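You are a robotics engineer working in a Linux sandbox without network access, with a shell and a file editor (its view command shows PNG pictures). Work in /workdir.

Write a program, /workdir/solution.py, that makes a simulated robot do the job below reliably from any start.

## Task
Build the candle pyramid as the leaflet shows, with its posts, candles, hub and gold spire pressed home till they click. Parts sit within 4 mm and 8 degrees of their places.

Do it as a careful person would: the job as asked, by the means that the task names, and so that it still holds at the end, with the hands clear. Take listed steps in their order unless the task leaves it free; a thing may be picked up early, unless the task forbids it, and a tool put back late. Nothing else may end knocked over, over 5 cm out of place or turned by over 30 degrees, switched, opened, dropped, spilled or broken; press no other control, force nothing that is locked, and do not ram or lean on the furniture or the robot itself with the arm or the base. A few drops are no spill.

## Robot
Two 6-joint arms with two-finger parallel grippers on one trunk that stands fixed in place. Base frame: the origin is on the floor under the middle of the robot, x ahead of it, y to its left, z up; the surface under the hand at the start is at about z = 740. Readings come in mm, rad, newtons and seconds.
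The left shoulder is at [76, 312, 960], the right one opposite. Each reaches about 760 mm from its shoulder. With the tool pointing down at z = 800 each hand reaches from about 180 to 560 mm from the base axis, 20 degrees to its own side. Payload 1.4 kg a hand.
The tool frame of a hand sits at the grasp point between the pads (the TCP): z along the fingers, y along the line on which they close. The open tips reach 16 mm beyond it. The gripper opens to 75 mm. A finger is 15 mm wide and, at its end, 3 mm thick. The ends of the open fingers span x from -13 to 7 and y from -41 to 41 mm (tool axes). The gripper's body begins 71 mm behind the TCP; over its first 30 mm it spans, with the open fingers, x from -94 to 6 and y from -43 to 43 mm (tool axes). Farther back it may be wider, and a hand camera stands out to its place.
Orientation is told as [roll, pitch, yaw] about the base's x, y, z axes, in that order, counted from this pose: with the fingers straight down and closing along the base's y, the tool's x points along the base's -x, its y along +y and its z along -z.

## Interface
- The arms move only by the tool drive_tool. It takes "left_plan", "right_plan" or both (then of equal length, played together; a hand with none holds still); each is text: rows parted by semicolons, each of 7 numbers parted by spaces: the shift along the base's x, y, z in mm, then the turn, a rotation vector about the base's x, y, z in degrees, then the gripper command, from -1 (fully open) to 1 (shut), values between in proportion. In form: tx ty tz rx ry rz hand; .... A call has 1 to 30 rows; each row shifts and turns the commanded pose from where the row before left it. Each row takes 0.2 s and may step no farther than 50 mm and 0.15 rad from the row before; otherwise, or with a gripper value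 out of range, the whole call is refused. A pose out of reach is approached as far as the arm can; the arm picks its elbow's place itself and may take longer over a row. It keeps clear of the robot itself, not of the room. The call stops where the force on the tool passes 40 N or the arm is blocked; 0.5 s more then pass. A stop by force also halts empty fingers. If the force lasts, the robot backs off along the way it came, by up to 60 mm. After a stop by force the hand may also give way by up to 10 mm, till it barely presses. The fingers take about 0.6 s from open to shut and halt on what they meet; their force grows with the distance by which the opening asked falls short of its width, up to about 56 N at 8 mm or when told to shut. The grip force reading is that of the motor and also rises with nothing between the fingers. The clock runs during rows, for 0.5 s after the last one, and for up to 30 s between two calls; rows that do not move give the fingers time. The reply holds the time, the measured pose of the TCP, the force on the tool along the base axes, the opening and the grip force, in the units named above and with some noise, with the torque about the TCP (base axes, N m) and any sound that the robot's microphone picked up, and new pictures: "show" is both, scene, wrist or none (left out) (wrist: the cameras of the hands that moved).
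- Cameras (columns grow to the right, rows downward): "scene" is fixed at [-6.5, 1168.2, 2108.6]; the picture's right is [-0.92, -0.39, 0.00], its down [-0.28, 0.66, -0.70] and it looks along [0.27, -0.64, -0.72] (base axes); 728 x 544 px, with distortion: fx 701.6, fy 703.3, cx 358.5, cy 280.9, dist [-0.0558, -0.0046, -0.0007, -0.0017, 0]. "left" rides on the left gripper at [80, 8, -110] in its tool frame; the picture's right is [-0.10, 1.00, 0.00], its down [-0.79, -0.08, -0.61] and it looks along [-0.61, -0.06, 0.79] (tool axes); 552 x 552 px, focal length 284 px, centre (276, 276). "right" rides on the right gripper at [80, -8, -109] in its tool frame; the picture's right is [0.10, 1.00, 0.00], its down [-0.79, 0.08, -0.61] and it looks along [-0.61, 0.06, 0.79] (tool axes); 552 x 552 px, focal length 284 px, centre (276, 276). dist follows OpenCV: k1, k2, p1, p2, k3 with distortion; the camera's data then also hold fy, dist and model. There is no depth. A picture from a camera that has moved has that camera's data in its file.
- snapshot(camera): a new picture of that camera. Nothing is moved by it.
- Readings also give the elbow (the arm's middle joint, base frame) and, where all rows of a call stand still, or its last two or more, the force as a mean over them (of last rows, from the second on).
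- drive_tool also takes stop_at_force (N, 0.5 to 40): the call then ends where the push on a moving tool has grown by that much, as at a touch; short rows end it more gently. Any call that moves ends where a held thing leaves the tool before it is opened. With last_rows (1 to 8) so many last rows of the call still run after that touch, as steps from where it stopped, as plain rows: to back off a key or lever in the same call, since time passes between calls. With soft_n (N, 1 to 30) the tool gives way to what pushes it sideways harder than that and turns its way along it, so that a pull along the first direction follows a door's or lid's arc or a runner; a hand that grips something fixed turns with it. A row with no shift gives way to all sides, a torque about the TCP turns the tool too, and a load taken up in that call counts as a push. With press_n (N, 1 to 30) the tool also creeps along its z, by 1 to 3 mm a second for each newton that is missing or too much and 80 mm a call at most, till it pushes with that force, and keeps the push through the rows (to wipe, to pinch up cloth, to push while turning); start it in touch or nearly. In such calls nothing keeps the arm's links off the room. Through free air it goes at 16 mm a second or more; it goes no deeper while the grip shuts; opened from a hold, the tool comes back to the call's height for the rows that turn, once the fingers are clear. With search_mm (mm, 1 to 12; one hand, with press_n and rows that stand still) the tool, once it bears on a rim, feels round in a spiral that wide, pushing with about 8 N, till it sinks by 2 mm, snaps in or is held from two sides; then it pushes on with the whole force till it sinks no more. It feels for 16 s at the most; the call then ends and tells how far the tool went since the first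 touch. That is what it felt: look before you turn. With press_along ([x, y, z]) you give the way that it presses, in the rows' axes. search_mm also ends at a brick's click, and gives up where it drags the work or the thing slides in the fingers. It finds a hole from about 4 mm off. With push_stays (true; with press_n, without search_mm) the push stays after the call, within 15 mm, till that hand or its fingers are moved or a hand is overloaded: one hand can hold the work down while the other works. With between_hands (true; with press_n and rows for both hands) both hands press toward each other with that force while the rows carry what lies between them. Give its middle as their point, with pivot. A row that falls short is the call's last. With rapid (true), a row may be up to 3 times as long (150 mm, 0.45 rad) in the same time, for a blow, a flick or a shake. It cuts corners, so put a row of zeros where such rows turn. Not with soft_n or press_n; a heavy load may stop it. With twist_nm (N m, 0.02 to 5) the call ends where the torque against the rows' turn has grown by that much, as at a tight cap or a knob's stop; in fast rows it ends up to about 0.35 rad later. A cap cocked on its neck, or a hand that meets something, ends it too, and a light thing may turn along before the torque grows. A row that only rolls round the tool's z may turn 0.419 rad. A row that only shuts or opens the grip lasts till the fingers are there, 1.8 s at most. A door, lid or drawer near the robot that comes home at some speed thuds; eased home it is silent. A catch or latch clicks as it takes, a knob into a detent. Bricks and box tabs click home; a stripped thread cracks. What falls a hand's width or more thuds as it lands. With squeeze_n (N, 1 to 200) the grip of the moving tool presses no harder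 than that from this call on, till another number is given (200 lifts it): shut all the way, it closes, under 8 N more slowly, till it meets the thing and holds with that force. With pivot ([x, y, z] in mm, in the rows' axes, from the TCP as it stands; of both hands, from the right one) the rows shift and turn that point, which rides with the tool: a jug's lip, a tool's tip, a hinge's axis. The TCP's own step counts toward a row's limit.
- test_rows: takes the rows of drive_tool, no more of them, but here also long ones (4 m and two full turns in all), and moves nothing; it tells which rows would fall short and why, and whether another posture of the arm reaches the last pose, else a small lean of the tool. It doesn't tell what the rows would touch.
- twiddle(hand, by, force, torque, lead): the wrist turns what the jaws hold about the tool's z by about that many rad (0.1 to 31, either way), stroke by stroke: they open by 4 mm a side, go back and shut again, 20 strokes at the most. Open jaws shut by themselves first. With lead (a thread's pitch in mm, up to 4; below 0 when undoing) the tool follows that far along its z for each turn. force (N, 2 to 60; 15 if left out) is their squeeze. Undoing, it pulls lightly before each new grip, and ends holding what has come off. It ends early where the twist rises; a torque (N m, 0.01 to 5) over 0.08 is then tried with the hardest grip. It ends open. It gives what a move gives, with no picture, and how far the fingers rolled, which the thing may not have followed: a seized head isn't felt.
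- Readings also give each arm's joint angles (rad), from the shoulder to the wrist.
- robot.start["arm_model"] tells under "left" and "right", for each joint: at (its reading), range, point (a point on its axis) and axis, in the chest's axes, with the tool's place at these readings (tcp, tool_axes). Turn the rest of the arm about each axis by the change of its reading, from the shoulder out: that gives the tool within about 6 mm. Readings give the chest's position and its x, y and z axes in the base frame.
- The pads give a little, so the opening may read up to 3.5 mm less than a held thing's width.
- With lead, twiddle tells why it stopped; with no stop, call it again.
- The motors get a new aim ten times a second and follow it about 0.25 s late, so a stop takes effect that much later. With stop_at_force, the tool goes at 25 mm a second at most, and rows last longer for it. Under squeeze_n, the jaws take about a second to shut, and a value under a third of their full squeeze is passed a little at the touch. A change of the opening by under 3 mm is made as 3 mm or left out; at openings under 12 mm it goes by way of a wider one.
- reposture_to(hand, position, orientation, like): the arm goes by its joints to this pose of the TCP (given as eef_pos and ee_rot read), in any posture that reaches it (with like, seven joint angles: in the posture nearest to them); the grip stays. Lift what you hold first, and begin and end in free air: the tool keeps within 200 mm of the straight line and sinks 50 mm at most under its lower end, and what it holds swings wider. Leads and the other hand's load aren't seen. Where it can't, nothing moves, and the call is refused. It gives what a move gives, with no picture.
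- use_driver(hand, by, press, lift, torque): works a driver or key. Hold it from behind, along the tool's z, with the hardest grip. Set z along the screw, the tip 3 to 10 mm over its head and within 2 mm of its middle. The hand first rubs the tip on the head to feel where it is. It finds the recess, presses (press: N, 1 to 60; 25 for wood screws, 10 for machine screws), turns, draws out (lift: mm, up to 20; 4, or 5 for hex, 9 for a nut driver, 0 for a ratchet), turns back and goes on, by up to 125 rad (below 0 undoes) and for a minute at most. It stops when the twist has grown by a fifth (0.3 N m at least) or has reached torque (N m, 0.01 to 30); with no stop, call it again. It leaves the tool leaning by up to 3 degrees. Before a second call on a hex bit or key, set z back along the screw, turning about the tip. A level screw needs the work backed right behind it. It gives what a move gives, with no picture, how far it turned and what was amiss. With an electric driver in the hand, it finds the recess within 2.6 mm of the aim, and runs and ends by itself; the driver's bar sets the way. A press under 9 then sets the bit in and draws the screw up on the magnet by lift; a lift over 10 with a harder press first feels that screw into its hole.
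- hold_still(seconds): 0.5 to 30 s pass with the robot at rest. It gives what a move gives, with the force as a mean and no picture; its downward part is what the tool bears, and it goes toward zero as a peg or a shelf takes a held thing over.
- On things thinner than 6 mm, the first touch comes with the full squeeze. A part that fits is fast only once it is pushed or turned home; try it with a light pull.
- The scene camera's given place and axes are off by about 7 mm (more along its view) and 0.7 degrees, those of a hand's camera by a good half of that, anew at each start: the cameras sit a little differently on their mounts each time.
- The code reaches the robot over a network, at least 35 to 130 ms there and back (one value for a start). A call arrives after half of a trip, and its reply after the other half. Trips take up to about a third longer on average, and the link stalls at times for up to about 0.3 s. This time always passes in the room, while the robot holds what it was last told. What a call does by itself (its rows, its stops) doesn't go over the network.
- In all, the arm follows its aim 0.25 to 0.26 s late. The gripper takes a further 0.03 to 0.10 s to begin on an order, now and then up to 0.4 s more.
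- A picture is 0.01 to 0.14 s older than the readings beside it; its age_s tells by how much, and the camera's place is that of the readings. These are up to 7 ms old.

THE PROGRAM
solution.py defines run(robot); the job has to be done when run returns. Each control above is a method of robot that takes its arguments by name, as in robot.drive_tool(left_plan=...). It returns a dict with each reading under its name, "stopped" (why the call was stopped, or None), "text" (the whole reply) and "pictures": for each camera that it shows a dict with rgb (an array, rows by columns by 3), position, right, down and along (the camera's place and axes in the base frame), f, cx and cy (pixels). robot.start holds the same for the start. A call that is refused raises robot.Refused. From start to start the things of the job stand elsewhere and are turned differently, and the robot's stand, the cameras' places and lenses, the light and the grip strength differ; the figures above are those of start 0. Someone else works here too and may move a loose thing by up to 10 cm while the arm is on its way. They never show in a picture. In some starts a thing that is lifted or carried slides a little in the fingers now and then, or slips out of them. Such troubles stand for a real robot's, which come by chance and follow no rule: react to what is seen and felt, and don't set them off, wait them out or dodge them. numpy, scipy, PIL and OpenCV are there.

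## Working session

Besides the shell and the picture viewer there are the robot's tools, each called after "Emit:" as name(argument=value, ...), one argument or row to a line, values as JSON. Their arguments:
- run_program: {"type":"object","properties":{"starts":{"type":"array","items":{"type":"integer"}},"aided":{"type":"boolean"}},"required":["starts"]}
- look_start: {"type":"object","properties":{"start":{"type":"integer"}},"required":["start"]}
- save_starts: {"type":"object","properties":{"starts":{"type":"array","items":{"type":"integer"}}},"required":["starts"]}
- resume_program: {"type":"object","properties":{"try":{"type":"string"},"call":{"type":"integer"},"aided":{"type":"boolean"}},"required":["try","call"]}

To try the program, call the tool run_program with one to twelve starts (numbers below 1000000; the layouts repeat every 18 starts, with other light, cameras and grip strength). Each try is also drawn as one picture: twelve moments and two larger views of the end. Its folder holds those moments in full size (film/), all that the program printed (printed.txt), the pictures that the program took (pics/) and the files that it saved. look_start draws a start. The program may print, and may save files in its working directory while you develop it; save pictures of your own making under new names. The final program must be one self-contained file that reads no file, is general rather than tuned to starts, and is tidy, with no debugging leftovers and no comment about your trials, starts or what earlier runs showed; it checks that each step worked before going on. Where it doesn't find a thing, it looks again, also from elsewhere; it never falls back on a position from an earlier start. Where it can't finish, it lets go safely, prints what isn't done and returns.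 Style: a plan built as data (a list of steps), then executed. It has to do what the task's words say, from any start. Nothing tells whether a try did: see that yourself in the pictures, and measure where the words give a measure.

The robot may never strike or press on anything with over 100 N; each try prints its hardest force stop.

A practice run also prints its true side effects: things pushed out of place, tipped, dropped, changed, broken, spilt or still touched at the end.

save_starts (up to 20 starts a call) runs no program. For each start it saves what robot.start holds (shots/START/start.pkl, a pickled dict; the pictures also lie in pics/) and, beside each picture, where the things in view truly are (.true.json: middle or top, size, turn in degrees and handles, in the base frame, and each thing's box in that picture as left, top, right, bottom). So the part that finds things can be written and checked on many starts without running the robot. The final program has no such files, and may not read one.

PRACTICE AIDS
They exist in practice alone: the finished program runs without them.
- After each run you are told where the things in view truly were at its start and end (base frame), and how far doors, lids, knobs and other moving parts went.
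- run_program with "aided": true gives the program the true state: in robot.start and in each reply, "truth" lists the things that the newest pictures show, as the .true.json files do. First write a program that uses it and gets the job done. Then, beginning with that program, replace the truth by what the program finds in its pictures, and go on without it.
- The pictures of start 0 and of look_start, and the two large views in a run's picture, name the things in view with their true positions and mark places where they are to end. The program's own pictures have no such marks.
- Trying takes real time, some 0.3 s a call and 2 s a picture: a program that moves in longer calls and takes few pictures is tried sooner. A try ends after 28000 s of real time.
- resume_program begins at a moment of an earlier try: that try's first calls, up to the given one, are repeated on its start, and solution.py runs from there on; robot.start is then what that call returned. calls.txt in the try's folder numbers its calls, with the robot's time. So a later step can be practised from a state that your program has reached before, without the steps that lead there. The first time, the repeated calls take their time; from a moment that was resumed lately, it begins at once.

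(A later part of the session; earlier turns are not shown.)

```bash
cd /workdir && cat src/30_view.py src/40_arm.py src/50_world.py
```

```text
# ---------------------------------------------------------------- pictures

def colour_space(rgb, cloth):
    """Redness, yellowness and brightness, each as a logarithm and relative to the table cloth."""
    r, g, b = np.moveaxis(np.log((rgb + 10.0) / (cloth + 10.0), dtype=np.float32), -1, 0)
    return np.stack([r - g, g - b, (r + 2 * g + b) / 4], -1)


def likeness(colours, material):
    """The density of these colours on things of that material."""
    total = 0.0
    for weight, mean, width in COLOURS[material]:
        z = (colours - np.float32(mean)) / np.float32(width)
        total = total + float(weight / np.prod(width) / 14) * (1 + np.einsum("...i,...i", z, z) / 6) ** -4.5
    return total


class View:
    """A picture and the lens that took it. The camera's pose is passed in, as it is refined."""

    def __init__(self, picture):
        self.rgb = picture["rgb"].astype(np.float32)
        self.focal = np.array([picture["f"], picture.get("fy", picture["f"])])
        self.centre = np.array([picture["cx"], picture["cy"]]) - 0.5
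        self.bend = picture.get("dist", (0.0, 0.0))[:2]
        self.size = np.array(self.rgb.shape[1::-1])
        u, _, vt = np.linalg.svd(np.c_[picture["right"], picture["down"], picture["along"]])
        self.pose = pose(picture["position"], u @ vt)
        self.cloth = np.array([135.0, 145.0, 150.0], np.float32)
        self.layout = []

    def project(self, points):
        local = (points - self.pose[:3, 3]) @ self.pose[:3, :3]
        flat = local[..., :2] / np.maximum(local[..., 2:], 1.0)
        if self.bend[0]:
            r2 = np.minimum((flat ** 2).sum(-1, keepdims=True), 1.5)
            flat = flat * (1 + self.bend[0] * r2 + self.bend[1] * r2 ** 2)
        return flat * self.focal + self.centre, local[..., 2]

    def inside(self, pixels, margin=2):
        return ((pixels > margin) & (pixels < self.size - 1 - margin)).all(-1)

    def rays(self, pixels):
        flat = (pixels - self.centre) / self.focal
        return np.c_[flat, np.ones(len(flat))] @ self.pose[:3, :3].T

    def sample(self, pixels):
        pixels = pixels.astype(np.float32)
        return cv2.remap(self.rgb, pixels[..., 0], pixels[..., 1], cv2.INTER_CUBIC, borderMode=cv2.BORDER_REPLICATE).clip(0)

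    def arrange(self, solids):
        """Notes where each piece of these (solid, pose) pairs falls in the picture."""
        self.layout = []
        for solid, T in solids:
            pixels, depth = self.project(carry(T, solid.corners))
            low, high = pixels.min(1), pixels.max(1)
            shows = (depth.max(1) > 5) & (high > 0).all(1) & (low < self.size).all(1)
            if shows.any():
                eye = carry(inverse(T), self.pose[:3, 3])
                planes = solid.planes[shows]
                heights = planes[..., :3] @ eye + planes[..., 3]
                normals = planes[..., :3] @ T[:3, :3].T
                self.layout.append((low[shows], high[shows], normals, heights, solid.materials[shows]))
        self.layout = [np.concatenate(column).astype(np.float32) for column in zip(*self.layout)]

    def cast(self, pixels):
        """Depth, material and surface normal of what the model shows at these pixels."""
        rays, eye = self.rays(pixels), self.pose[:3, 3]
        depth = np.where(rays[:, 2] < -1e-3, (TABLE - eye[2]) / np.minimum(rays[:, 2], -1e-3), 1e5)
        spot = eye + rays * depth[:, None]
        on_cloth = (np.abs(spot[:, 0] - 480) < 190) & (np.abs(spot[:, 1]) < 560)
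        material, facing = np.where(on_cloth, CLOTH, ROOM), np.tile(UP, (len(rays), 1))
        if self.layout:
            low, high, normals, heights, materials = self.layout
            u, v = pixels[:, :1], pixels[:, 1:]
            ray, piece = np.nonzero((u > low[:, 0]) & (u < high[:, 0]) & (v > low[:, 1]) & (v < high[:, 1]))
            slope = np.einsum("nkj,nj->nk", normals[piece], rays[ray].astype(np.float32))
            crossing = -heights[piece] / np.where(np.abs(slope) < 1e-7, 1e-7, slope)
            fronts = np.where(slope <= -1e-7, crossing, 0)
            enter, leave = fronts.max(1), np.where(slope > -1e-7, crossing, np.inf).min(1)
            hits = np.flatnonzero((enter < leave) & (enter < depth[ray]))
            hits = hits[np.argsort(-enter[hits])]
            depth[ray[hits]], material[ray[hits]] = enter[hits], materials[piece[hits]]
            facing[ray[hits]] = normals[piece[hits], fronts[hits].argmax(1)]
        return depth, material, facing

    def balance(self):
        """Takes the cloth's colour from where the model shows bare table."""
        grid = np.mgrid[8:self.size[0] - 8:14, 8:self.size[1] - 8:14].reshape(2, -1).T
        colours = self.rgb[grid[:, 1], grid[:, 0]][self.cast(grid.astype(float))[1] == CLOTH]
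        colours = colours[(colours[:, 2] > 0.92 * colours[:, 0]) & (colours[:, 1] > 70) & (colours[:, 2] < 235)]
        if len(colours) > 20:
            self.cloth = np.median(colours, 0)

    def outline(self, solid, T):
        """The solid's visible edge points, their pixels and normals, and the materials on both sides."""
        points, tangents = solid.edges(carry(inverse(T), self.pose[:3, 3]))
        points, tangents = carry(T, points), tangents @ T[:3, :3].T
        pixels, depth = self.project(points)
        along = self.project(points + tangents)[0] - pixels
        keep = self.inside(pixels, 4) & (depth > 20) & (np.linalg.norm(along, axis=1) * depth > 0.2 * self.focal[0])
        keep = np.flatnonzero(keep)
        keep = keep[np.unique((pixels[keep] // 2.5) @ (1, 1000), return_index=True)[1]]
        points, pixels, depth, normals = points[keep], pixels[keep], depth[keep], unit(along[keep])[:, ::-1] * (1, -1)
        near, material, facing = self.cast(np.vstack([pixels + k * normals for k in (-0.6, 0.6, -2.2, 2.2)]))
        near, material, facing = near.reshape(4, -1), material.reshape(4, -1), facing.reshape(4, -1, 3)
        shows, plain = material[0] != material[1], material[:2] == material[2:]
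        if solid.angular:
            shows |= (facing[0] * facing[1]).sum(1) < 0.5
            plain &= (facing[:2] * facing[2:]).sum(2) > 0.7
        keep = shows & plain.all(0) & (np.abs(near[:2].min(0) - depth) < 2.5 + 0.012 * depth)
        return points[keep], pixels[keep], normals[keep], material[:2, keep].T

    def edge_scores(self, pixels, normals, materials, reach):
        """How much each spot along each normal, in half pixels, looks like the expected edge."""
        offsets = np.arange(-reach - 3, reach + 3.1, 0.5)
        line = pixels[:, None] + offsets[:, None] * normals[:, None]
        aside = 0.7 * normals[:, None, ::-1] * (1, -1)
        rgb = (self.sample(line + aside) + self.sample(line - aside)) / 2
        colours = colour_space(rgb, self.cloth)
        like = np.empty((2,) + colours.shape[:2], np.float32)
        for side in (0, 1):
            for material in np.unique(materials[:, side]):
                rows = materials[:, side] == material
                like[side, rows] = likeness(colours[rows], material)
        share = like / (like + like[::-1] * (materials[:, :1] != materials[:, 1:]) + 0.01)
        count = len(offsets) - 12
        before = sum(share[0, :, k:k + count] for k in (0, 1, 2, 3)) / 4
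        after = sum(share[1, :, k:k + count] for k in (9, 10, 11, 12)) / 4
        step = np.linalg.norm(rgb[:, 2:] - rgb[:, :-2], axis=-1)
        left, middle, right = (step[:, k:k + count] for k in (4, 5, 6))
        crest = (middle >= left) & (middle > right)
        exact = offsets[6:-6] + 0.25 * (right - left) / np.maximum(2 * middle - left - right, 1e-3) * crest
        return exact, crest * before * after * middle / (middle + 10)

    def edge_jacobian(self, points, normals):
        """Pixels that each edge point goes along its normal for a mm along each base axis."""
        local = (points - self.pose[:3, 3]) @ self.pose[:3, :3]
        scaled = normals * self.focal / local[:, 2:]
        return np.c_[scaled, -(scaled * local[:, :2]).sum(1) / local[:, 2]] @ self.pose[:3, :3].T


def pick_edges(offsets, scores, expected, spread):
    """For each line the likeliest edge near the expected offset, and how far to trust it."""
    odds = scores / (1 + ((offsets - expected[:, None]) / spread[:, None]) ** 2 / 3) ** 2
    best = odds.argmax(1)
    rows = np.arange(len(best))
    return offsets[rows, best], odds[rows, best] / (odds.sum(1) + 0.08)



# ---------------------------------------------------------------- arms

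JOINTS = [0, 1, 3, 4, 5, 6]
UPRIGHT = np.array([0, 0, 90, 0, 90, 0]) * DEG
STIFFNESS = np.array([80, 80, 80, 14, 10, 10]) * 1e3            # N mm per rad
FRICTION = np.array([3.7, 9.5, 13, 12.5, 7, 6.5]) * 1e-3        # by how much a joint stays behind its command
SCATTER = np.array([2.5, 3.7, 5.3, 5.3, 3, 2.6]) * 1e-3         # and how much that differs from move to move
SHOULDER = np.eye(6)[1]
SHIFT_AND_TURN = np.repeat([1.0, 2.5e-3, 0.0], [3, 3, 6])
OPENING = 75.0
DRIFT = np.repeat([0.8, 0.2 * DEG], 3)
ARM_ERRORS = np.concatenate([DRIFT, [0.012] * 6, [0.06] * 3, [7] * 3, [0.01] * 3, [0.002] * 6])


class Arm:
    """An arm's kinematics and readings, and how far its tool truly lies from where it is read.

    That error is a sum of: a drift, joint offsets, turns of the tool about the wrist's axes,
    a shift and a turn in the base frame, and the play in each joint.
    """

    def __init__(self, name, start):
        model, chest = start["arm_model"][name], np.array(start["chest position"])
        self.name = name
        self.zero, self.limits = np.array(model["at"])[JOINTS], np.array(model["range"])[JOINTS]
        self.pivots, self.axes = np.array(model["point"])[JOINTS] + chest, unit(np.array(model["axis"])[JOINTS])
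        u, _, vt = np.linalg.svd(np.array(model["tool_axes"]).T)
        self.zero_tool = pose(model["tcp"] + chest, u @ vt)
        tool, jacobian, (foot, shoulder, elbow, wrist, swivel, roll) = self.forward(UPRIGHT)
        self.signs = np.sign(jacobian[3:].sum(0))
        self.foot, self.shoulder = foot[:2], complex(shoulder[0] - foot[0], shoulder[2])
        self.upper, self.fore = complex(*(elbow - shoulder)[::2]), complex(*(wrist - elbow)[::2])
        self.link = swivel[0] - wrist[0]
        self.hand = carry(inverse(tool), (swivel[0], roll[1], roll[2]))
        self.errors, self.states = np.zeros(len(ARM_ERRORS)), None
        self.play, self.friction = np.zeros(6), FRICTION
        self.doubt = np.diag(np.r_[np.zeros(6), [1.2e-3] * 6] ** 2)
        self.opening, self.load = OPENING, None
        self.read = self.angles = None
        self.take(start)
        self.halt()
        self.bound_for, self.failed = self.read, []     # the goal of the last long move, and such goals that led to trouble

    def forward(self, angles):
        """The tool's pose, its Jacobian and the joints' places."""
        T, pivots, axes = np.eye(4), [], []
        for pivot, axis, angle in zip(self.pivots, self.axes, angles - self.zero):
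            pivots.append(carry(T, pivot))
            axes.append(T[:3, :3] @ axis)
            R = turn(axis * angle)
            T = T @ pose(pivot - R @ pivot, R)
        T = T @ self.zero_tool
        return T, np.vstack([np.cross(axes, T[:3, 3] - pivots).T, np.transpose(axes)]), pivots

    def solve(self, T):
        """Joint angles for one or many tool poses; the elbow is straight where they are too far."""
        x, z = T[..., :3, 0], T[..., :3, 2]
        centre = T[..., :3, 3] + T[..., :3, :3] @ self.hand
        out = centre[..., 0] - self.foot[0] + 1j * (centre[..., 1] - self.foot[1])
        along, side = ((v[..., 0] + 1j * v[..., 1]) / out * abs(out) for v in (z, x))
        link = along.real + 1j * z[..., 2]
        link = link / np.maximum(abs(link), 1e-9)
        reach = abs(out) + 1j * centre[..., 2] - self.link * link - self.shoulder
        a, b = abs(self.upper), abs(self.fore)
        bend = np.arccos(np.clip((abs(reach) ** 2 - a * a - b * b) / (2 * a * b), -1, 1))
        upper = np.angle(reach) - np.angle(a + b * np.exp(-1j * bend))
        shoulder = np.angle(self.upper) - upper
        elbow = np.angle(self.fore) - (upper - bend) - shoulder
        swivel = np.arcsin(np.clip(along.imag, -1, 1))
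        level = (side.real + 1j * x[..., 2]) / link
        roll = np.arctan2(side.imag * np.cos(swivel) - level.real * np.sin(swivel), -level.imag)
        wrist = wrap(-np.angle(link) - shoulder - elbow)
        return UPRIGHT + self.signs * np.stack([np.angle(out), shoulder, elbow, wrist, swivel, roll], -1)

    def slack(self, angles):
        """How far the nearest joint is from its stop, or the elbow from being too straight to steer."""
        stops = np.minimum(angles - self.limits[:, 0], self.limits[:, 1] - angles).min(-1)
        return np.minimum(stops, (angles[..., 2] - 0.75) / 2)

    def trail(self, angles):
        """Reading less command after each joint has gone down, and up. The shoulder rubs more, the more it bears."""
        levers = self.forward(angles)[1][2]
        sag = 0.004 * SHOULDER - levers / STIFFNESS * (self.load.kind.weight if self.load else 0)
        friction = self.friction + SHOULDER * 2.3e-5 * (abs(levers) - 340)
        return np.array([sag + friction, sag - friction])

    def halt(self):
        """The robot has set its command to about where the arm is."""
        self.command = self.angles
        self.doubt += np.diag((6 * SHIFT_AND_TURN) ** 2)

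    def learn(self, run):
        """Corrects the command as it is believed to be, and the friction, by where a free move has ended."""
        went = abs(run) > 0.004
        H = np.hstack([np.linalg.inv(self.forward(self.angles)[1]), -np.diag(np.sign(run))])
        miss = (self.angles - self.command - np.choose(run > 0, self.trail(self.angles)))[went]
        self.doubt += np.diag((0.18 * SHIFT_AND_TURN) ** 2)
        variance = H[went] @ self.doubt @ H[went].T + np.diag((SCATTER * (1 + 0.5 * (abs(run).max() > 0.3)))[went] ** 2)
        surprise = max(1, miss @ np.linalg.solve(variance, miss) / 20)
        gain = self.doubt @ H[went].T @ np.linalg.inv(variance * surprise)
        change = gain @ miss
        self.doubt -= gain @ H[went] @ self.doubt
        self.command, self.friction = self.command + H[:, :6] @ change[:6], self.friction + change[6:]

    def take(self, reply):
        """Notes the readings, and returns how far the joints have moved."""
        roll, pitch, yaw = reply[self.name + "_ee_rot"]
        self.read = tool_at(reply[self.name + "_eef_pos"], pitch, yaw, roll)
        self.gap = reply[self.name + "_finger_gap"]
        self.force = np.array(reply.get(self.name + "_mean force", reply[self.name + "_ft_force"]))
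        angles = self.solve(self.read)
        change = angles - (angles if self.angles is None else self.angles)
        self.angles, self.play = angles, np.clip(self.play + change * (abs(change) > 0.002) / 0.005, -1, 1)
        self.effects = self.error_effects(angles)
        return np.linalg.norm(change)

    def error_effects(self, angles):
        jacobian = self.forward(angles)[1]
        turns = np.vstack([np.zeros((3, 3)), jacobian[3:, 3:]])
        return np.hstack([np.eye(6), jacobian, turns, np.eye(6), jacobian * self.play])

    def pose(self):
        return moved(self.read, self.effects @ self.errors)

    def twist(self, size):
        H = np.zeros((6, size))
        H[:, self.states] = adjoint(pose(self.pose()[:3, 3])) @ self.effects
        return H

    def angles_for(self, T):
        """The joint readings at which the tool truly has this pose."""
        angles = self.solve(moved(T, -self.effects @ self.errors))
        for _ in range(2):
            angles = self.solve(moved(T, -self.error_effects(angles) @ self.errors))
        return angles

    def pose_at(self, angles):
        return moved(self.forward(angles)[0], self.error_effects(angles) @ self.errors)



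# ---------------------------------------------------------------- what is known of the world

def spread(shift, tilt, height=None, spin=None):
    """Standard deviations of a pose: mm sideways and in height, degrees of tilt and of spin."""
    return np.array([shift, shift, shift if height is None else height,
                     tilt * DEG, tilt * DEG, (tilt if spin is None else spin) * DEG])


JITTER = spread(0.15, 0.15)         # by how much one picture misjudges a part, however many edges it shows
EDGE_NOISE, SIZE_NOISE = 0.6, 0.7   # pixels: of one edge point, and of a part's apparent size


class Body:
    """A solid with a pose on its parent: an arm, another body, or the room."""

    def __init__(self, solid, parent=None, local=np.eye(4), kind=None):
        self.solid, self.parent, self.local, self.kind = solid, parent, local, kind
        self.states, self.seat, self.found = None, None, parent is not None
        self.stock = parent, local

    def pose(self):
        return self.local if self.parent is None else self.parent.pose() @ self.local

    def chain(self):
        """This body and the bodies that it rests on."""
        return [self] + (self.parent.chain() if isinstance(self.parent, Body) else [])

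    def twist(self, size):
        """The small motion of this body, about the base frame's origin, for each error in the filter."""
        H = np.zeros((6, size)) if self.parent is None else self.parent.twist(size)
        if self.states is not None:
            T = self.pose()
            H[:, self.states] += adjoint(pose(T[:3, 3], T[:3, :3] @ self.local[:3, :3].T))
        return H


class World:
    """The places of all parts and the errors of the arms and their cameras, with their joint covariance."""

    def __init__(self, start):
        self.covariance = np.zeros((0, 0))
        self.arms = {name: Arm(name, start) for name in HANDS}
        self.bodies, self.kit = [], []
        self.clicks = self.popped = 0       # by the sounds: how many click fits have gone home, and how many are out again
        for name, arm in self.arms.items():
            arm.states = self.grow(ARM_ERRORS)
            arm.camera = self.add(Body(None, arm, inverse(arm.read) @ View(start["pictures"][name]).pose))
            self.loosen(arm.camera, spread(3.5, 0.4))
            arm.fingers = [Body(finger, arm) for finger in FINGERS]
            arm.palm = Body(PALM, arm)
        self.take(start)
        for kind in LOOSE:
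            thing = self.add(Body(kind.solid, kind=kind))
            self.kit.append(thing)
            for member, local in RACKS.get(kind, ()):
                self.kit.append(self.add(Body(member.solid, thing, local, member)))
                self.loosen(self.kit[-1], spread(0.4, 1.5, 0.3))

    @property
    def parts(self):
        return [body for body in self.kit if body.chain()[-1].found]

    def all(self, kind):
        return [body for body in self.kit if body.kind is kind]

    def family(self, body):
        return [other for other in self.kit if body in other.chain()]

    def grow(self, deviations):
        size = len(self.covariance)
        self.covariance = np.pad(self.covariance, (0, len(deviations)))
        self.covariance[size:, size:] = np.diag(np.square(deviations))
        return slice(size, len(self.covariance))

    def add(self, body):
        body.states = self.grow(np.zeros(6))
        self.bodies.append(body)
        return body

    def loosen(self, body, deviations, frame=None):
        """Makes a body's pose less certain; the deviations may be told in some frame on its parent."""
        A = np.eye(6) if frame is None else adjoint(shifted(frame, -body.local[:3, 3]))
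        self.covariance[body.states, body.states] += A @ np.diag(deviations ** 2) @ A.T

    def put(self, body, parent, T, deviations, twist=None):
        """The body is now at about the pose T and rides on this parent.

        What was known of its place is forgotten, unless the twist tells with which errors it goes.
        """
        size = len(self.covariance)
        body.parent, body.local, body.found = parent, T if parent is None else inverse(parent.pose()) @ T, True
        link = np.eye(size)
        link[body.states] = 0
        if twist is not None:
            frame = pose(T[:3, 3], T[:3, :3] @ body.local[:3, :3].T)
            link[body.states] = adjoint(inverse(frame)) @ (twist - (0 if parent is None else parent.twist(size)))
        self.covariance = link @ self.covariance @ link.T
        self.loosen(body, deviations)

    def lose(self, body):
        """Nothing is known of where this body is, but that it was last here."""
        self.put(body, None, body.pose(), np.zeros(6))
        body.found, body.seat = False, None

    def hand_over(self, body, parent, deviations):
        self.put(body, parent, body.pose(), deviations, body.twist(len(self.covariance)))

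    def put_as_seen(self, body, T, view):
        """Puts a body on the table where a picture shows it, and so with that camera's errors."""
        ray, follow = T[:3, 3] - view.pose[:3, 3], np.diag([1.0, 1, 1, 0, 0, 1])
        follow[:3, :3] -= np.outer(ray, UP) / ray[2]
        twist = adjoint(pose(T[:3, 3])) @ follow @ adjoint(pose(-T[:3, 3])) @ view.arm.camera.twist(len(self.covariance))
        self.put(body, None, T, spread(5, 6, 2) if lies(T) else spread(5, 0.05, 0.05, 6), twist)

    def listen(self, reply):
        """A click fit snaps when it goes home, pops when it is levered out, and snaps again when it is back."""
        for sound in re.findall("snap|click|pop", reply["text"].partition("heard")[2]):
            if sound == "pop":
                self.popped += 1
            elif self.popped:
                self.popped -= 1
            else:
                self.clicks += 1

    def clicked(self):
        """Whether the part that is being fitted has clicked."""
        return self.clicks > sum(body.kind.click for body in self.kit if body.seat)

    def take(self, reply):
        for arm in self.arms.values():
            way = arm.take(reply)
            if way > 0.003:
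                drift, keep = slice(arm.states.start, arm.states.start + 6), np.exp(-0.02 - way / 0.6)
                arm.errors[:6] *= keep
                self.covariance[drift] *= keep
                self.covariance[:, drift] *= keep
                self.covariance[drift, drift] += np.diag(DRIFT ** 2) * (1 - keep ** 2) * (1 if arm.angles[2] > 0.9 else 25)
            for side, finger in zip((1, -1), arm.fingers):
                finger.local = at(0, side * arm.gap / 2, 0)

    def save(self):
        places = [(body.parent, body.local, body.found) for body in self.bodies]
        return self.covariance.copy(), [arm.errors.copy() for arm in self.arms.values()], places

    def restore(self, saved):
        self.covariance = saved[0].copy()
        for arm, errors in zip(self.arms.values(), saved[1]):
            arm.errors = errors.copy()
        for body, place in zip(self.bodies, saved[2]):
            body.parent, body.local, body.found = place

    def correct(self, change):
        for arm in self.arms.values():
            arm.errors = arm.errors + change[arm.states]
        for body in self.bodies:
            if change[body.states].any():
                body.local = moved(body.local, change[body.states])

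    def arrange(self, view):
        grippers = [body for arm in self.arms.values() for body in arm.fingers + [arm.palm]]
        view.pose = view.arm.camera.pose()
        view.arrange([(body.solid, body.pose()) for body in self.parts + grippers])

    def fit(self, view, bodies):
        """Refines everything by the edges of these bodies in the picture. Returns how well each one matches."""
        size = len(self.covariance)
        total, quality, doubt = np.zeros(size), {}, None
        for narrowing in (1, 0.35, 0.1, 0):
            self.arrange(view)
            view.balance()
            camera = view.arm.camera.twist(size)
            seen, H, lines, jitter = [], [], [], []
            for body in bodies:
                T = body.pose()
                points, pixels, normals, materials = view.outline(body.solid, T)
                if len(points) >= 10:
                    slope = view.edge_jacobian(points, normals)
                    seen.append(body)
                    H.append(adjoint(pose(-T[:3, 3])) @ (body.twist(size) - camera))
                    lines.append((np.c_[slope, np.cross(points - T[:3, 3], slope)], pixels, normals, materials))
                    ray = np.r_[points.mean(0) - view.pose[:3, 3], 0, 0, 0] * SIZE_NOISE / np.linalg.norm(pixels.std(0))
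                    jitter.append(np.diag(JITTER ** 2) + np.outer(ray, ray))
            if not seen:
                return {}
            H = np.vstack(H)
            doubt = H @ self.covariance @ H.T + block_diag(*jitter)
            blocks = [slice(6 * k, 6 * k + 6) for k in range(len(seen))]
            edges = []
            for block, (J, pixels, normals, materials) in zip(blocks, lines):
                blur = np.clip(narrowing * np.sqrt(np.einsum("ni,ij,nj", J, doubt[block, block], J) / len(J)), 0.8, 22)
                edges.append((J, blur, *view.edge_scores(pixels, normals, materials, round(2.5 * blur) + 3 + round(4 * narrowing))))
            shift = np.zeros(len(H))
            for cooling in np.geomspace(1.5, 0.25, 6):
                information, pull = np.zeros_like(doubt), np.zeros(len(H))
                for body, block, (J, blur, offsets, scores) in zip(seen, blocks, edges):
                    width = max(cooling * (blur + 2 * narrowing), EDGE_NOISE)
                    found, trust = pick_edges(offsets, scores, J @ shift[block], np.full(len(J), width))
                    weighted = J.T * trust / width ** 2 / max(1, len(J) / 40) ** 0.5
                    information[block, block], pull[block] = weighted @ J, weighted @ found
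                    quality[body] = trust.mean(), len(J)
                gain = np.linalg.inv(np.eye(len(H)) + information @ doubt)
                step = gain @ (pull + information @ H @ total)
                shift = doubt @ step - H @ total
            change = self.covariance @ H.T @ step - total
            self.correct(change)
            total += change
        spill = self.covariance @ H.T
        self.covariance -= spill @ gain @ information @ spill.T
        self.covariance = (self.covariance + self.covariance.T) / 2
        self.arrange(view)
        return {body: quality[body] for body in seen}
```

```bash
cd /workdir && cat src/55_find.py src/60_sight.py src/65_moves.py
```

```text
def unexplained(view):
    """At every second pixel, how much likelier its colour is on each material than on what the model shows."""
    rgb = cv2.GaussianBlur(view.rgb, (0, 0), 0.6)[::2, ::2]
    colours = colour_space(rgb, view.cloth)
    pixels = np.mgrid[0:view.size[0]:2, 0:view.size[1]:2].T.astype(float)
    shown = np.hstack([view.cast(row.reshape(-1, 2))[1] for row in np.array_split(pixels, 8)]).reshape(rgb.shape[:2])
    shown[shown == ROOM] = CLOTH
    like = {material: likeness(colours, material) + 0.03 for material in range(CLOTH, GRIPPER + 1)}
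    near = {material: cv2.dilate(np.uint8(shown == material), np.ones((5, 5))) for material in np.unique(shown)}
    known = np.max([like[material] * near[material] for material in near], 0)
    hidden = near.get(GRIPPER, 0)
    return {material: np.float32(np.clip(np.log(like[material] / known), -2, 2) * (1 - hidden)) for material in like}


def candidates(view, gains, solids, rests):
    """Poses on the table at which these (solid, pose) pairs would explain the picture, the best first."""
    eye, layout = view.pose[:3, 3], view.layout
    materials = np.concatenate([solid.materials for solid, _ in solids])
    skin = np.vstack([carry(T, solid.skin[::7]) for solid, T in solids])
    promise = np.max([gains[material] for material in set(materials) - {HOLE, STEEL}], 0)

    def on_table(pixels, height):
        rays = view.rays(pixels)
        return eye + rays * ((TABLE + height - eye[2]) / np.minimum(rays[:, 2:], -0.15))

    height = np.mean([carry(rest, skin)[:, 2].mean() for rest in rests])
    spots = on_table(2.0 * np.argwhere(cv2.erode(promise, np.ones((2, 2))) > 1)[:, ::-1], height)
    spots = spots[(abs(spots[:, 0] - 480) < 290) & (abs(spots[:, 1]) < 620) & (np.linalg.norm(spots - eye, axis=1) < 3 * (eye[2] - TABLE))]
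    cell = max(40, np.ptp(skin, axis=0).max() / 2.5)
    _, members, counts = np.unique(spots[:, :2] // cell, axis=0, return_inverse=True, return_counts=True)
    found = []
    for index in np.flatnonzero(counts >= 5):
        spot = spots[members == index].mean(0)
        for rest in rests:
            T = shifted(rest, np.r_[spot[:2] - carry(rest, skin)[:, :2].mean(0), TABLE])
            pixels, depth = view.project(carry(T, skin))
            if depth.min() < 60:
                continue
            low, high = np.int32(pixels.min(0) // 2 - 5), np.int32(pixels.max(0) // 2 + 6)
            view.arrange([(solid, T @ local) for solid, local in solids])
            grid = np.mgrid[low[0]:high[0], low[1]:high[1]].T
            shown = view.cast(2.0 * grid.reshape(-1, 2))[1].reshape(grid.shape[:2])
            body = np.uint8(shown > CLOTH)
            rim = cv2.dilate(body, np.ones((5, 5))) - cv2.dilate(body, np.ones((3, 3)))
            play = int(0.4 * cell * view.focal[0] / depth.mean()) + 2
            size, corner = tuple(high - low + 2 * play), np.float32([[1, 0, play - low[0]], [0, 1, play - low[1]]])
            layers = [(gains[material], shown == material) for material in np.unique(shown[body > 0])]
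            layers.append((-promise.clip(0) * float(min(2, 0.7 * body.sum() / max(rim.sum(), 1))), rim))
            score = sum(cv2.matchTemplate(cv2.warpAffine(gain, corner, size), np.float32(mask), cv2.TM_CCORR)
                        for gain, mask in layers) / max(body.sum(), 12)
            _, best, _, place = cv2.minMaxLoc(score)
            middle = pixels.mean(0, keepdims=True)
            shift = on_table(middle + 2 * (np.array(place) - play), height) - on_table(middle, height)
            found.append((best, shifted(T, shift[0] * (1, 1, 0))))
    view.layout = layout
    return sorted((pair for pair in found if pair[0] > 0.35), key=lambda pair: -pair[0])


# ---------------------------------------------------------------- seeing

class Trouble(Exception):
    """Something went wrong that a new look, above all at the suspect, and another try may mend."""

    def __init__(self, text, suspect=None):
        super().__init__(text)
        self.suspect = suspect


SEEN, SURE, FOUND = 0.3, 0.45, 0.56     # shares of a model's edges that the picture bears out
CLEAR_LEAD = 4.5                        # edge points
PINCH = np.array([0.0, 0.0, 10.0])      # the point of the tool about which a held part may swing
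SWINGS = [pose(PINCH, turn((0, angle * DEG, 0))) @ pose(-PINCH) for angle in (0, 12, -12, 24, -24, 36, -36, 48, -48)]
SLIDES = (8, 16, 24, 32, 40)            # by how much it may slide down
LEVELS = [(0, 100, np.inf), (BASE_TOP, 42, 112), (WASHER_TOP + DISC_TOP, 0, 52)]    # height, and from where to where off the axis


def standing(kind):
    """The poses in which a thing may stand on the table at the origin."""
    yaws = np.arange(-45, 46, 9) if kind in RACKS else np.arange(0, max(kind.period / DEG, 1), 12)
    return [at(0, 0, 0, yaw * DEG) for yaw in (yaws if kind not in (HUB, TURNTABLE) else [0])]


def lying(kind, tilts=range(80, 110)):
    """The poses in which a round thing may lie on its side, tilted by the steadiest of these degrees."""
    skin = kind.solid.skin
    R = min((turn((0, tilt * DEG, 0)) for tilt in tilts), key=lambda R: np.mean(skin @ R[2]) - np.min(skin @ R[2]))
    rest = pose((-np.mean(skin @ R[0]), 0, -np.min(skin @ R[2])), R)
    return [at(0, 0, 0, yaw * DEG) @ rest for yaw in range(0, 360, 12)]


def fallen(kind):
    """The poses in which a round thing may lie, lean on something or, if it is squat, be upside down."""
    return lying(kind) + lying(kind, [42])[::2] + lying(kind, [164 if kind is HUB else 64])[::2]


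def alike(kind, T, near):
    """The pose T, turned about its axis to the like one that is nearest to another pose."""
    R = T[:3, :3].T @ near[:3, :3]
    spin = np.arctan2(R[1, 0] - R[0, 1], R[0, 0] + R[1, 1])
    return T @ at(0, 0, 0, spin - (wrap(spin, kind.period) if kind.period else 0))


def merit(quality, bodies):
    """The share of these bodies' edges that matched, and how many edge points show."""
    pairs = np.array([quality[body] for body in bodies if body in quality]).reshape(-1, 2)
    return pairs[:, 0] @ pairs[:, 1] / max(pairs[:, 1].sum(), 1), pairs[:, 1].sum()


class Sight:
    """Keeps the world up to date with the hand cameras' pictures."""

    def __init__(self, robot, world):
        self.robot, self.world = robot, world
        self.quality = {}
        self.spun = None

    def picture(self, arm):
        reply = self.robot.snapshot(camera=arm.name)
        self.world.listen(reply)
        view = View(reply["pictures"][arm.name])
        view.arm = arm
        return view

    def calibrate(self, arm):
        """Finds from the fingers' edges how the camera sits on its mount."""
        view = self.picture(arm)
        for _ in range(2):
            self.world.fit(view, arm.fingers)

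    def refine(self, view):
        """Fits all parts to the picture, without heeding those that do not match it."""
        world = self.world
        saved = world.save()
        self.quality = world.fit(view, world.parts)
        good = [body for body, (share, _) in self.quality.items() if share > SEEN]
        if len(good) < len(self.quality):
            world.restore(saved)
            self.quality.update(world.fit(view, good))

    def observe(self, arm):
        """Takes a picture and fits all parts to it."""
        world, view = self.world, self.picture(arm)
        for body in world.parts:
            if body.parent is None:
                world.loosen(body, spread(0.1, 0, 0, 0.05))
        saved = world.save()
        self.refine(view)
        for body in world.parts:
            limit = self.spin_doubt(body)
            if limit and (local := self.best_turned(view, body, limit, CLEAR_LEAD)) is not body.local:
                world.restore(saved)
                body.local = local
                world.loosen(body, spread(0, 0, 0, 3), local)
                saved = world.save()
                self.refine(view)
        return view

    def spin_doubt(self, body):
        """How far off its turn may be: of a rotor that has been touched, or of a body that only small pegs or slots tell it by."""
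        bare = body.kind is TURNTABLE and len(self.world.family(body)) == 1 or body.kind is HUB and not body.seat
        if bare and merit(self.quality, [body])[1] >= 60:
            return body.kind.period / 2
        return 45 * DEG * (body is self.spun)

    def look(self, arm, *needed):
        """Takes a picture. What is not where it was is sought in it; the needed things have to show."""
        world, view, self.spun = self.world, self.observe(arm), None
        for body in [body for body in world.parts if not body.seat and (body.parent is None or body in needed)]:
            share, count = merit(self.quality, [body])
            if share < SURE and count >= (10 if body in needed else 40):
                self.mend(view, body)
        for body in needed:
            if merit(self.quality, world.family(body.chain()[-1]) if body.seat else [body])[0] < SEEN:
                raise Trouble(f"the {body.kind.name} does not show where it should", body)
        return view

    def watch(self, arm, part):
        """Looks from the side at a part in the other hand, whose own camera cannot tell how it leans."""
        if isinstance(part.parent, Arm):
            self.world.loosen(part, np.array([0, 0, 0, 0, 4 * DEG, 0]), pose(PINCH))
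        view = self.observe(arm)
        share, count = merit(self.quality, [part])
        if share < SURE and count >= 25:
            self.mend(view, part)

    def mend(self, view, body):
        """Tries whether a body that matches poorly has slipped a little, has swung or slid in the fingers, or has been moved."""
        family, old = self.world.family(body), body.pose()
        share, count = merit(self.quality, family)
        guesses = [old]
        if isinstance(body.parent, Arm):
            guesses = [body.parent.pose() @ swing @ body.local for swing in SWINGS] + [shifted(old, -UP * way) for way in SLIDES]
        if self.confirm(view, body, body.parent, guesses, max(FOUND, share + 0.1), 0.9 * share * count):
            return
        if body.parent is None and share < SEEN and not lies(old):
            rests = [at(0, 0, 0, heading(old) + k * 9 * DEG) for k in range(-5, 6)] if len(family) > 1 else standing(body.kind)
            self.locate(view, body, rests, within=140)

    def locate(self, view, body, rests, within=np.inf):
        """Seeks a thing that rests in one of these ways, and returns whether it was found."""
        world, old, found = self.world, body.pose(), body.found
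        solids = [(member.solid, inverse(old) @ member.pose()) for member in world.family(body)]
        body.found = False
        world.arrange(view)
        view.balance()
        guesses = []
        for _, guess in candidates(view, unexplained(view), solids, rests):
            for T in self.supported(view, body, guess):
                new = all(np.linalg.norm(gap_between(T, other) * (1, 1, 1, 40, 40, 40)) > 14 for other in guesses)
                if new and 220 < T[0, 3] < 740 and abs(T[1, 3]) < 600 and np.linalg.norm(gap_between(T, old)[:2]) < within:
                    guesses.append(T)
        body.found, count = found, 4 + len(rests) // 12
        guesses = guesses[:count] + [T for T in guesses[count:] if body.kind.rolls and not lies(T)][:1]
        return self.confirm(view, body, None, [alike(body.kind, T, old) for T in guesses])

    def supported(self, view, body, T):
        """The poses, on the line of sight to a pose on the table, at which the table, the base or the disc bears a body."""
        base = self.world.all(BASE)[0]
        if not (base.found and body.kind.rolls):
            return [T]
        middle, poses = carry(T, body.solid.skin).mean(0), []
        sight = view.pose[:3, 3] - middle
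        for height, inner, outer in LEVELS:
            shift = sight * height / sight[2]
            if inner <= np.linalg.norm((middle + shift - base.pose()[:3, 3])[:2]) < outer:
                poses.append(shifted(T, shift))
        return poses

    def confirm(self, view, body, host, guesses, least_share=FOUND, least_edges=8):
        """Puts a thing at that one of some rough poses, on a host or on the table, which the picture bears out."""
        world, family = self.world, self.world.family(body)
        saved, best = world.save(), (0, None)
        for rank, T in enumerate(guesses):
            world.put(body, host, T, spread(2.5, 4)) if host else world.put_as_seen(body, T, view)
            world.fit(view, family)
            if body.kind in (HUB, TURNTABLE) and len(family) == 1:
                body.local = self.best_turned(view, body, body.kind.period / 2)
                world.loosen(body, spread(0, 0, 0, 3), body.local)
            share, count = merit(world.fit(view, family), family)
            proof = (share - SEEN - 0.003 * rank) * np.sqrt(count)
            afloat = host is None and lies(T) and not lies(body.pose())
            if share > least_share and share * count > least_edges and proof > best[0] and not afloat:
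                best = proof, world.save()
            world.restore(saved)
        if best[1]:
            world.restore(best[1])
            self.refine(view)
        return bool(best[1])

    def match(self, view, bodies):
        """By about how many edge points the picture shows these bodies just where they are thought to be."""
        self.world.arrange(view)
        total = 0.0
        for body in bodies:
            _, pixels, normals, materials = view.outline(body.solid, body.pose())
            if len(pixels):
                offsets, scores = view.edge_scores(pixels, normals, materials, 4)
                total += np.sum(pick_edges(offsets, scores, np.zeros(len(pixels)), np.full(len(pixels), 1.5))[1] - SEEN)
        return total

    def best_turned(self, view, body, limit, lead=0.0):
        """A body's local pose, turned about its axis so that its pegs, slots and load match better by this lead.

        Of a hub that has fallen over, only the slots tell which face is the top.
        """
        local, family, matches = body.local, self.world.family(body), []
        choices = [local @ at(0, 0, 0, spin) if abs(spin) > DEG else local for spin in np.arange(-limit, limit + 0.01, 5 * DEG)]
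        if body.kind is HUB and lies(body.pose()):
            choices += [T @ pose(UP * HUB_TOP, turn((np.pi, 0, 0))) for T in choices]
        for body.local in choices:
            matches.append(self.match(view, family) - lead * (body.local is not local))
        body.local = local
        self.world.arrange(view)
        return choices[np.argmax(matches)]


# ---------------------------------------------------------------- moving

RUN_UP = 0.011
FLEX = 0.2                              # mm per newton
GREATEST_LAG = np.array([120, 0.34])    # shift and turn of the tool behind its command, short of counting as blocked


def gripper_points(opening):
    """Points on the fingers and on the rest of the gripper, in the tool's frame."""
    fingers = [finger.skin[::3] + (0, side * opening / 2, 0) for side, finger in zip((1, -1), FINGERS)]
    return np.vstack(fingers), np.vstack([PALM.skin, CAMERA.skin])


class Obstacles:
    """The table, the robot's front and the surfaces of some (solid, pose) pairs."""

    def __init__(self, solids):
        self.tree = cKDTree(np.vstack([carry(T, solid.skin) for solid, T in solids] + [np.zeros((1, 3))]))

    def clearance(self, points, enough=25.0):
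        x, _, z = points.T
        front = np.maximum(x - 150, np.minimum(z - 842, x - 112))
        return min(self.tree.query(points, distance_upper_bound=enough)[0].min(), z.min() - TABLE, front.min(), enough)


def placed(bodies):
    return [(body.solid, body.pose()) for body in bodies]


class Moves:
    """Drives the arms. Friction leaves each joint short of its command, so commands lead by as much."""

    def __init__(self, robot, world):
        self.robot, self.world = robot, world

    def send(self, arm, commands):
        """Plays a list of joint commands, one row each, or more where a step is too long."""
        rows, last, grip = [], arm.forward(arm.command)[0], 1 - 2 * arm.opening / OPENING
        for command in commands:
            T = arm.forward(command)[0]
            step = gap_between(last, T)
            count = int(max(np.linalg.norm(step[:3]) / 48, np.linalg.norm(step[3:]) / 0.145)) + 1
            rows += [" ".join(f"{x:.4f}" for x in (*step[:3] / count, *step[3:] / count / DEG, grip))] * count
            last = T
        for first in range(0, len(rows), 30):
            reply = self.robot.drive_tool(**{arm.name + "_plan": ";".join(rows[first:first + 30])})
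            self.world.take(reply)
            self.world.listen(reply)
            if reply["stopped"] or "out of reach" in reply["text"]:
                arm.halt()
                raise Trouble(f"the {arm.name} arm stopped short")
        arm.command = commands[-1]

    def glide(self, arm, path, stride=40.0, free=True):
        """Goes through these joint readings. In free air it learns by how much the joints trail."""
        commands, last, run, trail = [arm.command], arm.angles, np.zeros(6), arm.trail(path[-1])
        for goal in path:
            way = goal - last
            moving = abs(way) > 0.0008
            run = np.where(moving & (way * run < 0), 0, run) + way * moving
            lead = np.choose(run > 0, trail)
            length = np.linalg.norm(gap_between(arm.forward(last)[0], arm.forward(goal)[0])[:3])
            count = int(max(length, 350 * abs(way).max()) / stride) + 1
            for k in range(0 if len(commands) == 1 else 1, count + 1):
                commands.append(np.where(run != 0, last + way * k / count - lead, commands[-1]))
            last = goal
        self.send(arm, commands[1:] + commands[-1:])
        if free and abs(arm.angles - last).max() > 0.08:
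            raise Trouble(f"the {arm.name} arm did not get there")
        if free:
            arm.learn(run)

    def line(self, arm, *goals, stride=15.0, free=True):
        """Goes along straight lines through these true poses of the tool."""
        path, T = [], arm.pose()
        for goal in goals:
            step = gap_between(T, goal)
            count = int(max(np.linalg.norm(step[:3]), 150 * np.linalg.norm(step[3:])) / stride) + 1
            path += [arm.angles_for(moved(T, step * (k + 1) / count)) for k in range(count)]
            T = goal
        if arm.slack(np.array(path)).min() < -0.1:
            raise Trouble(f"the {arm.name} arm does not reach")
        self.glide(arm, path, 1.5 * stride, free)

    def rise(self, arm, height):
        self.line(arm, shifted(arm.pose(), UP * height))

    def retreat(self, arm, height):
        """Goes up, and as much toward the arm's foot as it has to."""
        inward = np.r_[unit(arm.foot - arm.pose()[:2, 3]), 0]
        goals = [shifted(arm.pose(), height * way) for way in (UP, UP + 0.5 * inward, 0.6 * UP + inward, 0.5 * UP, 0.1 * UP)]
        slacks = [min(arm.slack(arm.angles_for(goal)), 0.05) for goal in goals]
        self.line(arm, goals[np.argmax(slacks)], free=False)

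    def swoop(self, arm, goal, height):
        """Comes straight down to the goal from a height. Joints that hardly share in that get a run-up before."""
        low, middle, high = (arm.angles_for(shifted(goal, UP * level)) for level in (0, height, height + 6))
        idle = abs(low - middle) < 0.005
        low[idle] = middle[idle] = (0.65 * low + 0.35 * middle)[idle]
        start = middle - np.where(low < middle, -1, 1) * np.maximum(abs(high - middle), RUN_UP)
        lift = [arm.angles_for(shifted(arm.pose(), UP * 0.8 * height))] if arm.pose()[2, 3] < goal[2, 3] + 0.6 * height else []
        self.glide(arm, lift + [start, middle, low], 7.0)

    def settle(self, arm, goal, tolerances):
        """Comes down anew till the tool rests near the goal. Returns how far off it stays, in tolerances."""
        aim = goal
        for attempt in range(4):
            miss = gap_between(goal, arm.pose())[:3]
            if np.linalg.norm(miss / tolerances) < 1 or attempt == 3:
                return np.linalg.norm(miss / tolerances)
            aim = shifted(aim, -np.clip(0.5 * miss, -2, 2) * (attempt > 0))
            self.swoop(arm, aim, 10)

    def bear(self, arm, angles, force, point):
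        """The command with which the arm, held at these readings, pushes with a force at a point of the tool."""
        T, jacobian, _ = arm.forward(angles)
        torque = jacobian.T @ np.r_[force, np.cross(T[:3, :3] @ point, force)]
        give, (down, up) = torque / STIFFNESS, arm.trail(angles)
        share = np.clip(0.5 + give / (down - up), 0, 1)
        give /= max(1, *np.linalg.norm((jacobian @ give).reshape(2, 3), axis=1) / GREATEST_LAG)
        return angles + give - share * up - (1 - share) * down

    def ramp(self, arm, *commands):
        """Goes through these commands in small steps, and rests at the last."""
        rows = [arm.command]
        for command in commands:
            rows += list(np.linspace(rows[-1], command, int(abs(command - rows[-1]).max() / 0.025) + 2)[1:])
        self.send(arm, rows[1:] + rows[-1:])

    def push(self, arm, force, point):
        """Presses straight down where the tool is. Something has to bear it."""
        with suppress(Trouble):
            self.ramp(arm, self.bear(arm, arm.angles, -UP * force, point))

    def relax(self, arm):
        """Stops pushing. Under load the readings lie deeper than the tool does."""
        angles = arm.angles_for(shifted(arm.pose(), UP * FLEX * np.clip(arm.force[2] - 2, 0, 25)))
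        with suppress(Trouble):
            self.ramp(arm, self.bear(arm, angles, np.zeros(3), np.zeros(3)))

    def coax(self, arm, point, depth):
        """Leans straight down, which slides a part down a chamfer, and then aims that much deeper."""
        lean, drop = (arm.angles_for(shifted(arm.pose(), -UP * way)) for way in (1, depth))
        lean = self.bear(arm, lean, -UP * 3.0, point)
        self.ramp(arm, lean, lean, self.bear(arm, drop, -UP * 0.4, point))

    def grip(self, arm, opening):
        arm.opening = min(opening, OPENING)
        self.send(arm, [arm.command])

    def travel(self, arm, goal):
        """Goes to a pose by the shortest of some arched ways that keeps clear of everything."""
        world, arm.bound_for = self.world, goal
        other = world.arms[OTHER_HAND[arm.name]]
        things = [body for body in world.parts if body is not arm.load] + other.fingers + [other.palm]
        obstacles = Obstacles(placed(things) + [(CAMERA, other.pose())])
        cloud = np.vstack(gripper_points(max(arm.opening, arm.gap)))[::2]
        if arm.load:
            cloud = np.vstack([cloud, carry(arm.load.local, arm.load.solid.skin[::3])])
        ends = (arm.pose(), goal)
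        room = [obstacles.clearance(carry(T, cloud)) for T in ends]
        farthest = max(LEAFLET, *(beyond(carry(T, cloud)) for T in ends)) + 5

        def arch(T, height):
            inward = np.r_[unit(arm.foot - T[:2, 3]), 0]
            levels = sorted({0, min(height, 70), height})
            return [arm.angles_for(shifted(T, UP * level + inward * 0.7 * max(0, level - 70))) for level in levels]

        def shortfall(path):
            worst = 0.0
            for a, b in zip(path, path[1:]):
                for angles in np.linspace(a, b, int(abs(b - a).max() / 0.04) + 2)[1:]:
                    T = arm.pose_at(angles)
                    points = carry(T, cloud)
                    need = min(24, *(r - 2 + 0.25 * np.linalg.norm((T - end)[:3, 3]) for r, end in zip(room, ends)))
                    worst = max(worst, need - obstacles.clearance(points), beyond(points) - farthest)
                    if worst > 12:
                        return worst
            return worst

        ups, downs = ([arch(T, height) for height in (0, 35, 70, 120, 180, 240)] for T in ends)
        paths = [np.array(up + down[::-1]) for up in ups for down in downs]
        paths = [path for path in paths if arm.slack(path[1:]).min() > -0.02]
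        best = (12, None)
        for path in sorted(paths, key=lambda path: np.linalg.norm(np.diff(path, axis=0), axis=1).sum()):
            best = min(best, (shortfall(path), path), key=lambda pair: pair[0])
            if best[0] <= 0:
                break
        if best[1] is None:
            raise Trouble(f"the {arm.name} arm finds no clear way")
        self.glide(arm, best[1][1:])


LEAFLET = 650.0


def beyond(points):
    """How far the points reach toward the leaflet, which leans back behind the work."""
    return np.max(points[:, 0] - 0.25 * (points[:, 2] - TABLE) - 2 * np.maximum(abs(points[:, 1] + 100) - 300, 0))
```

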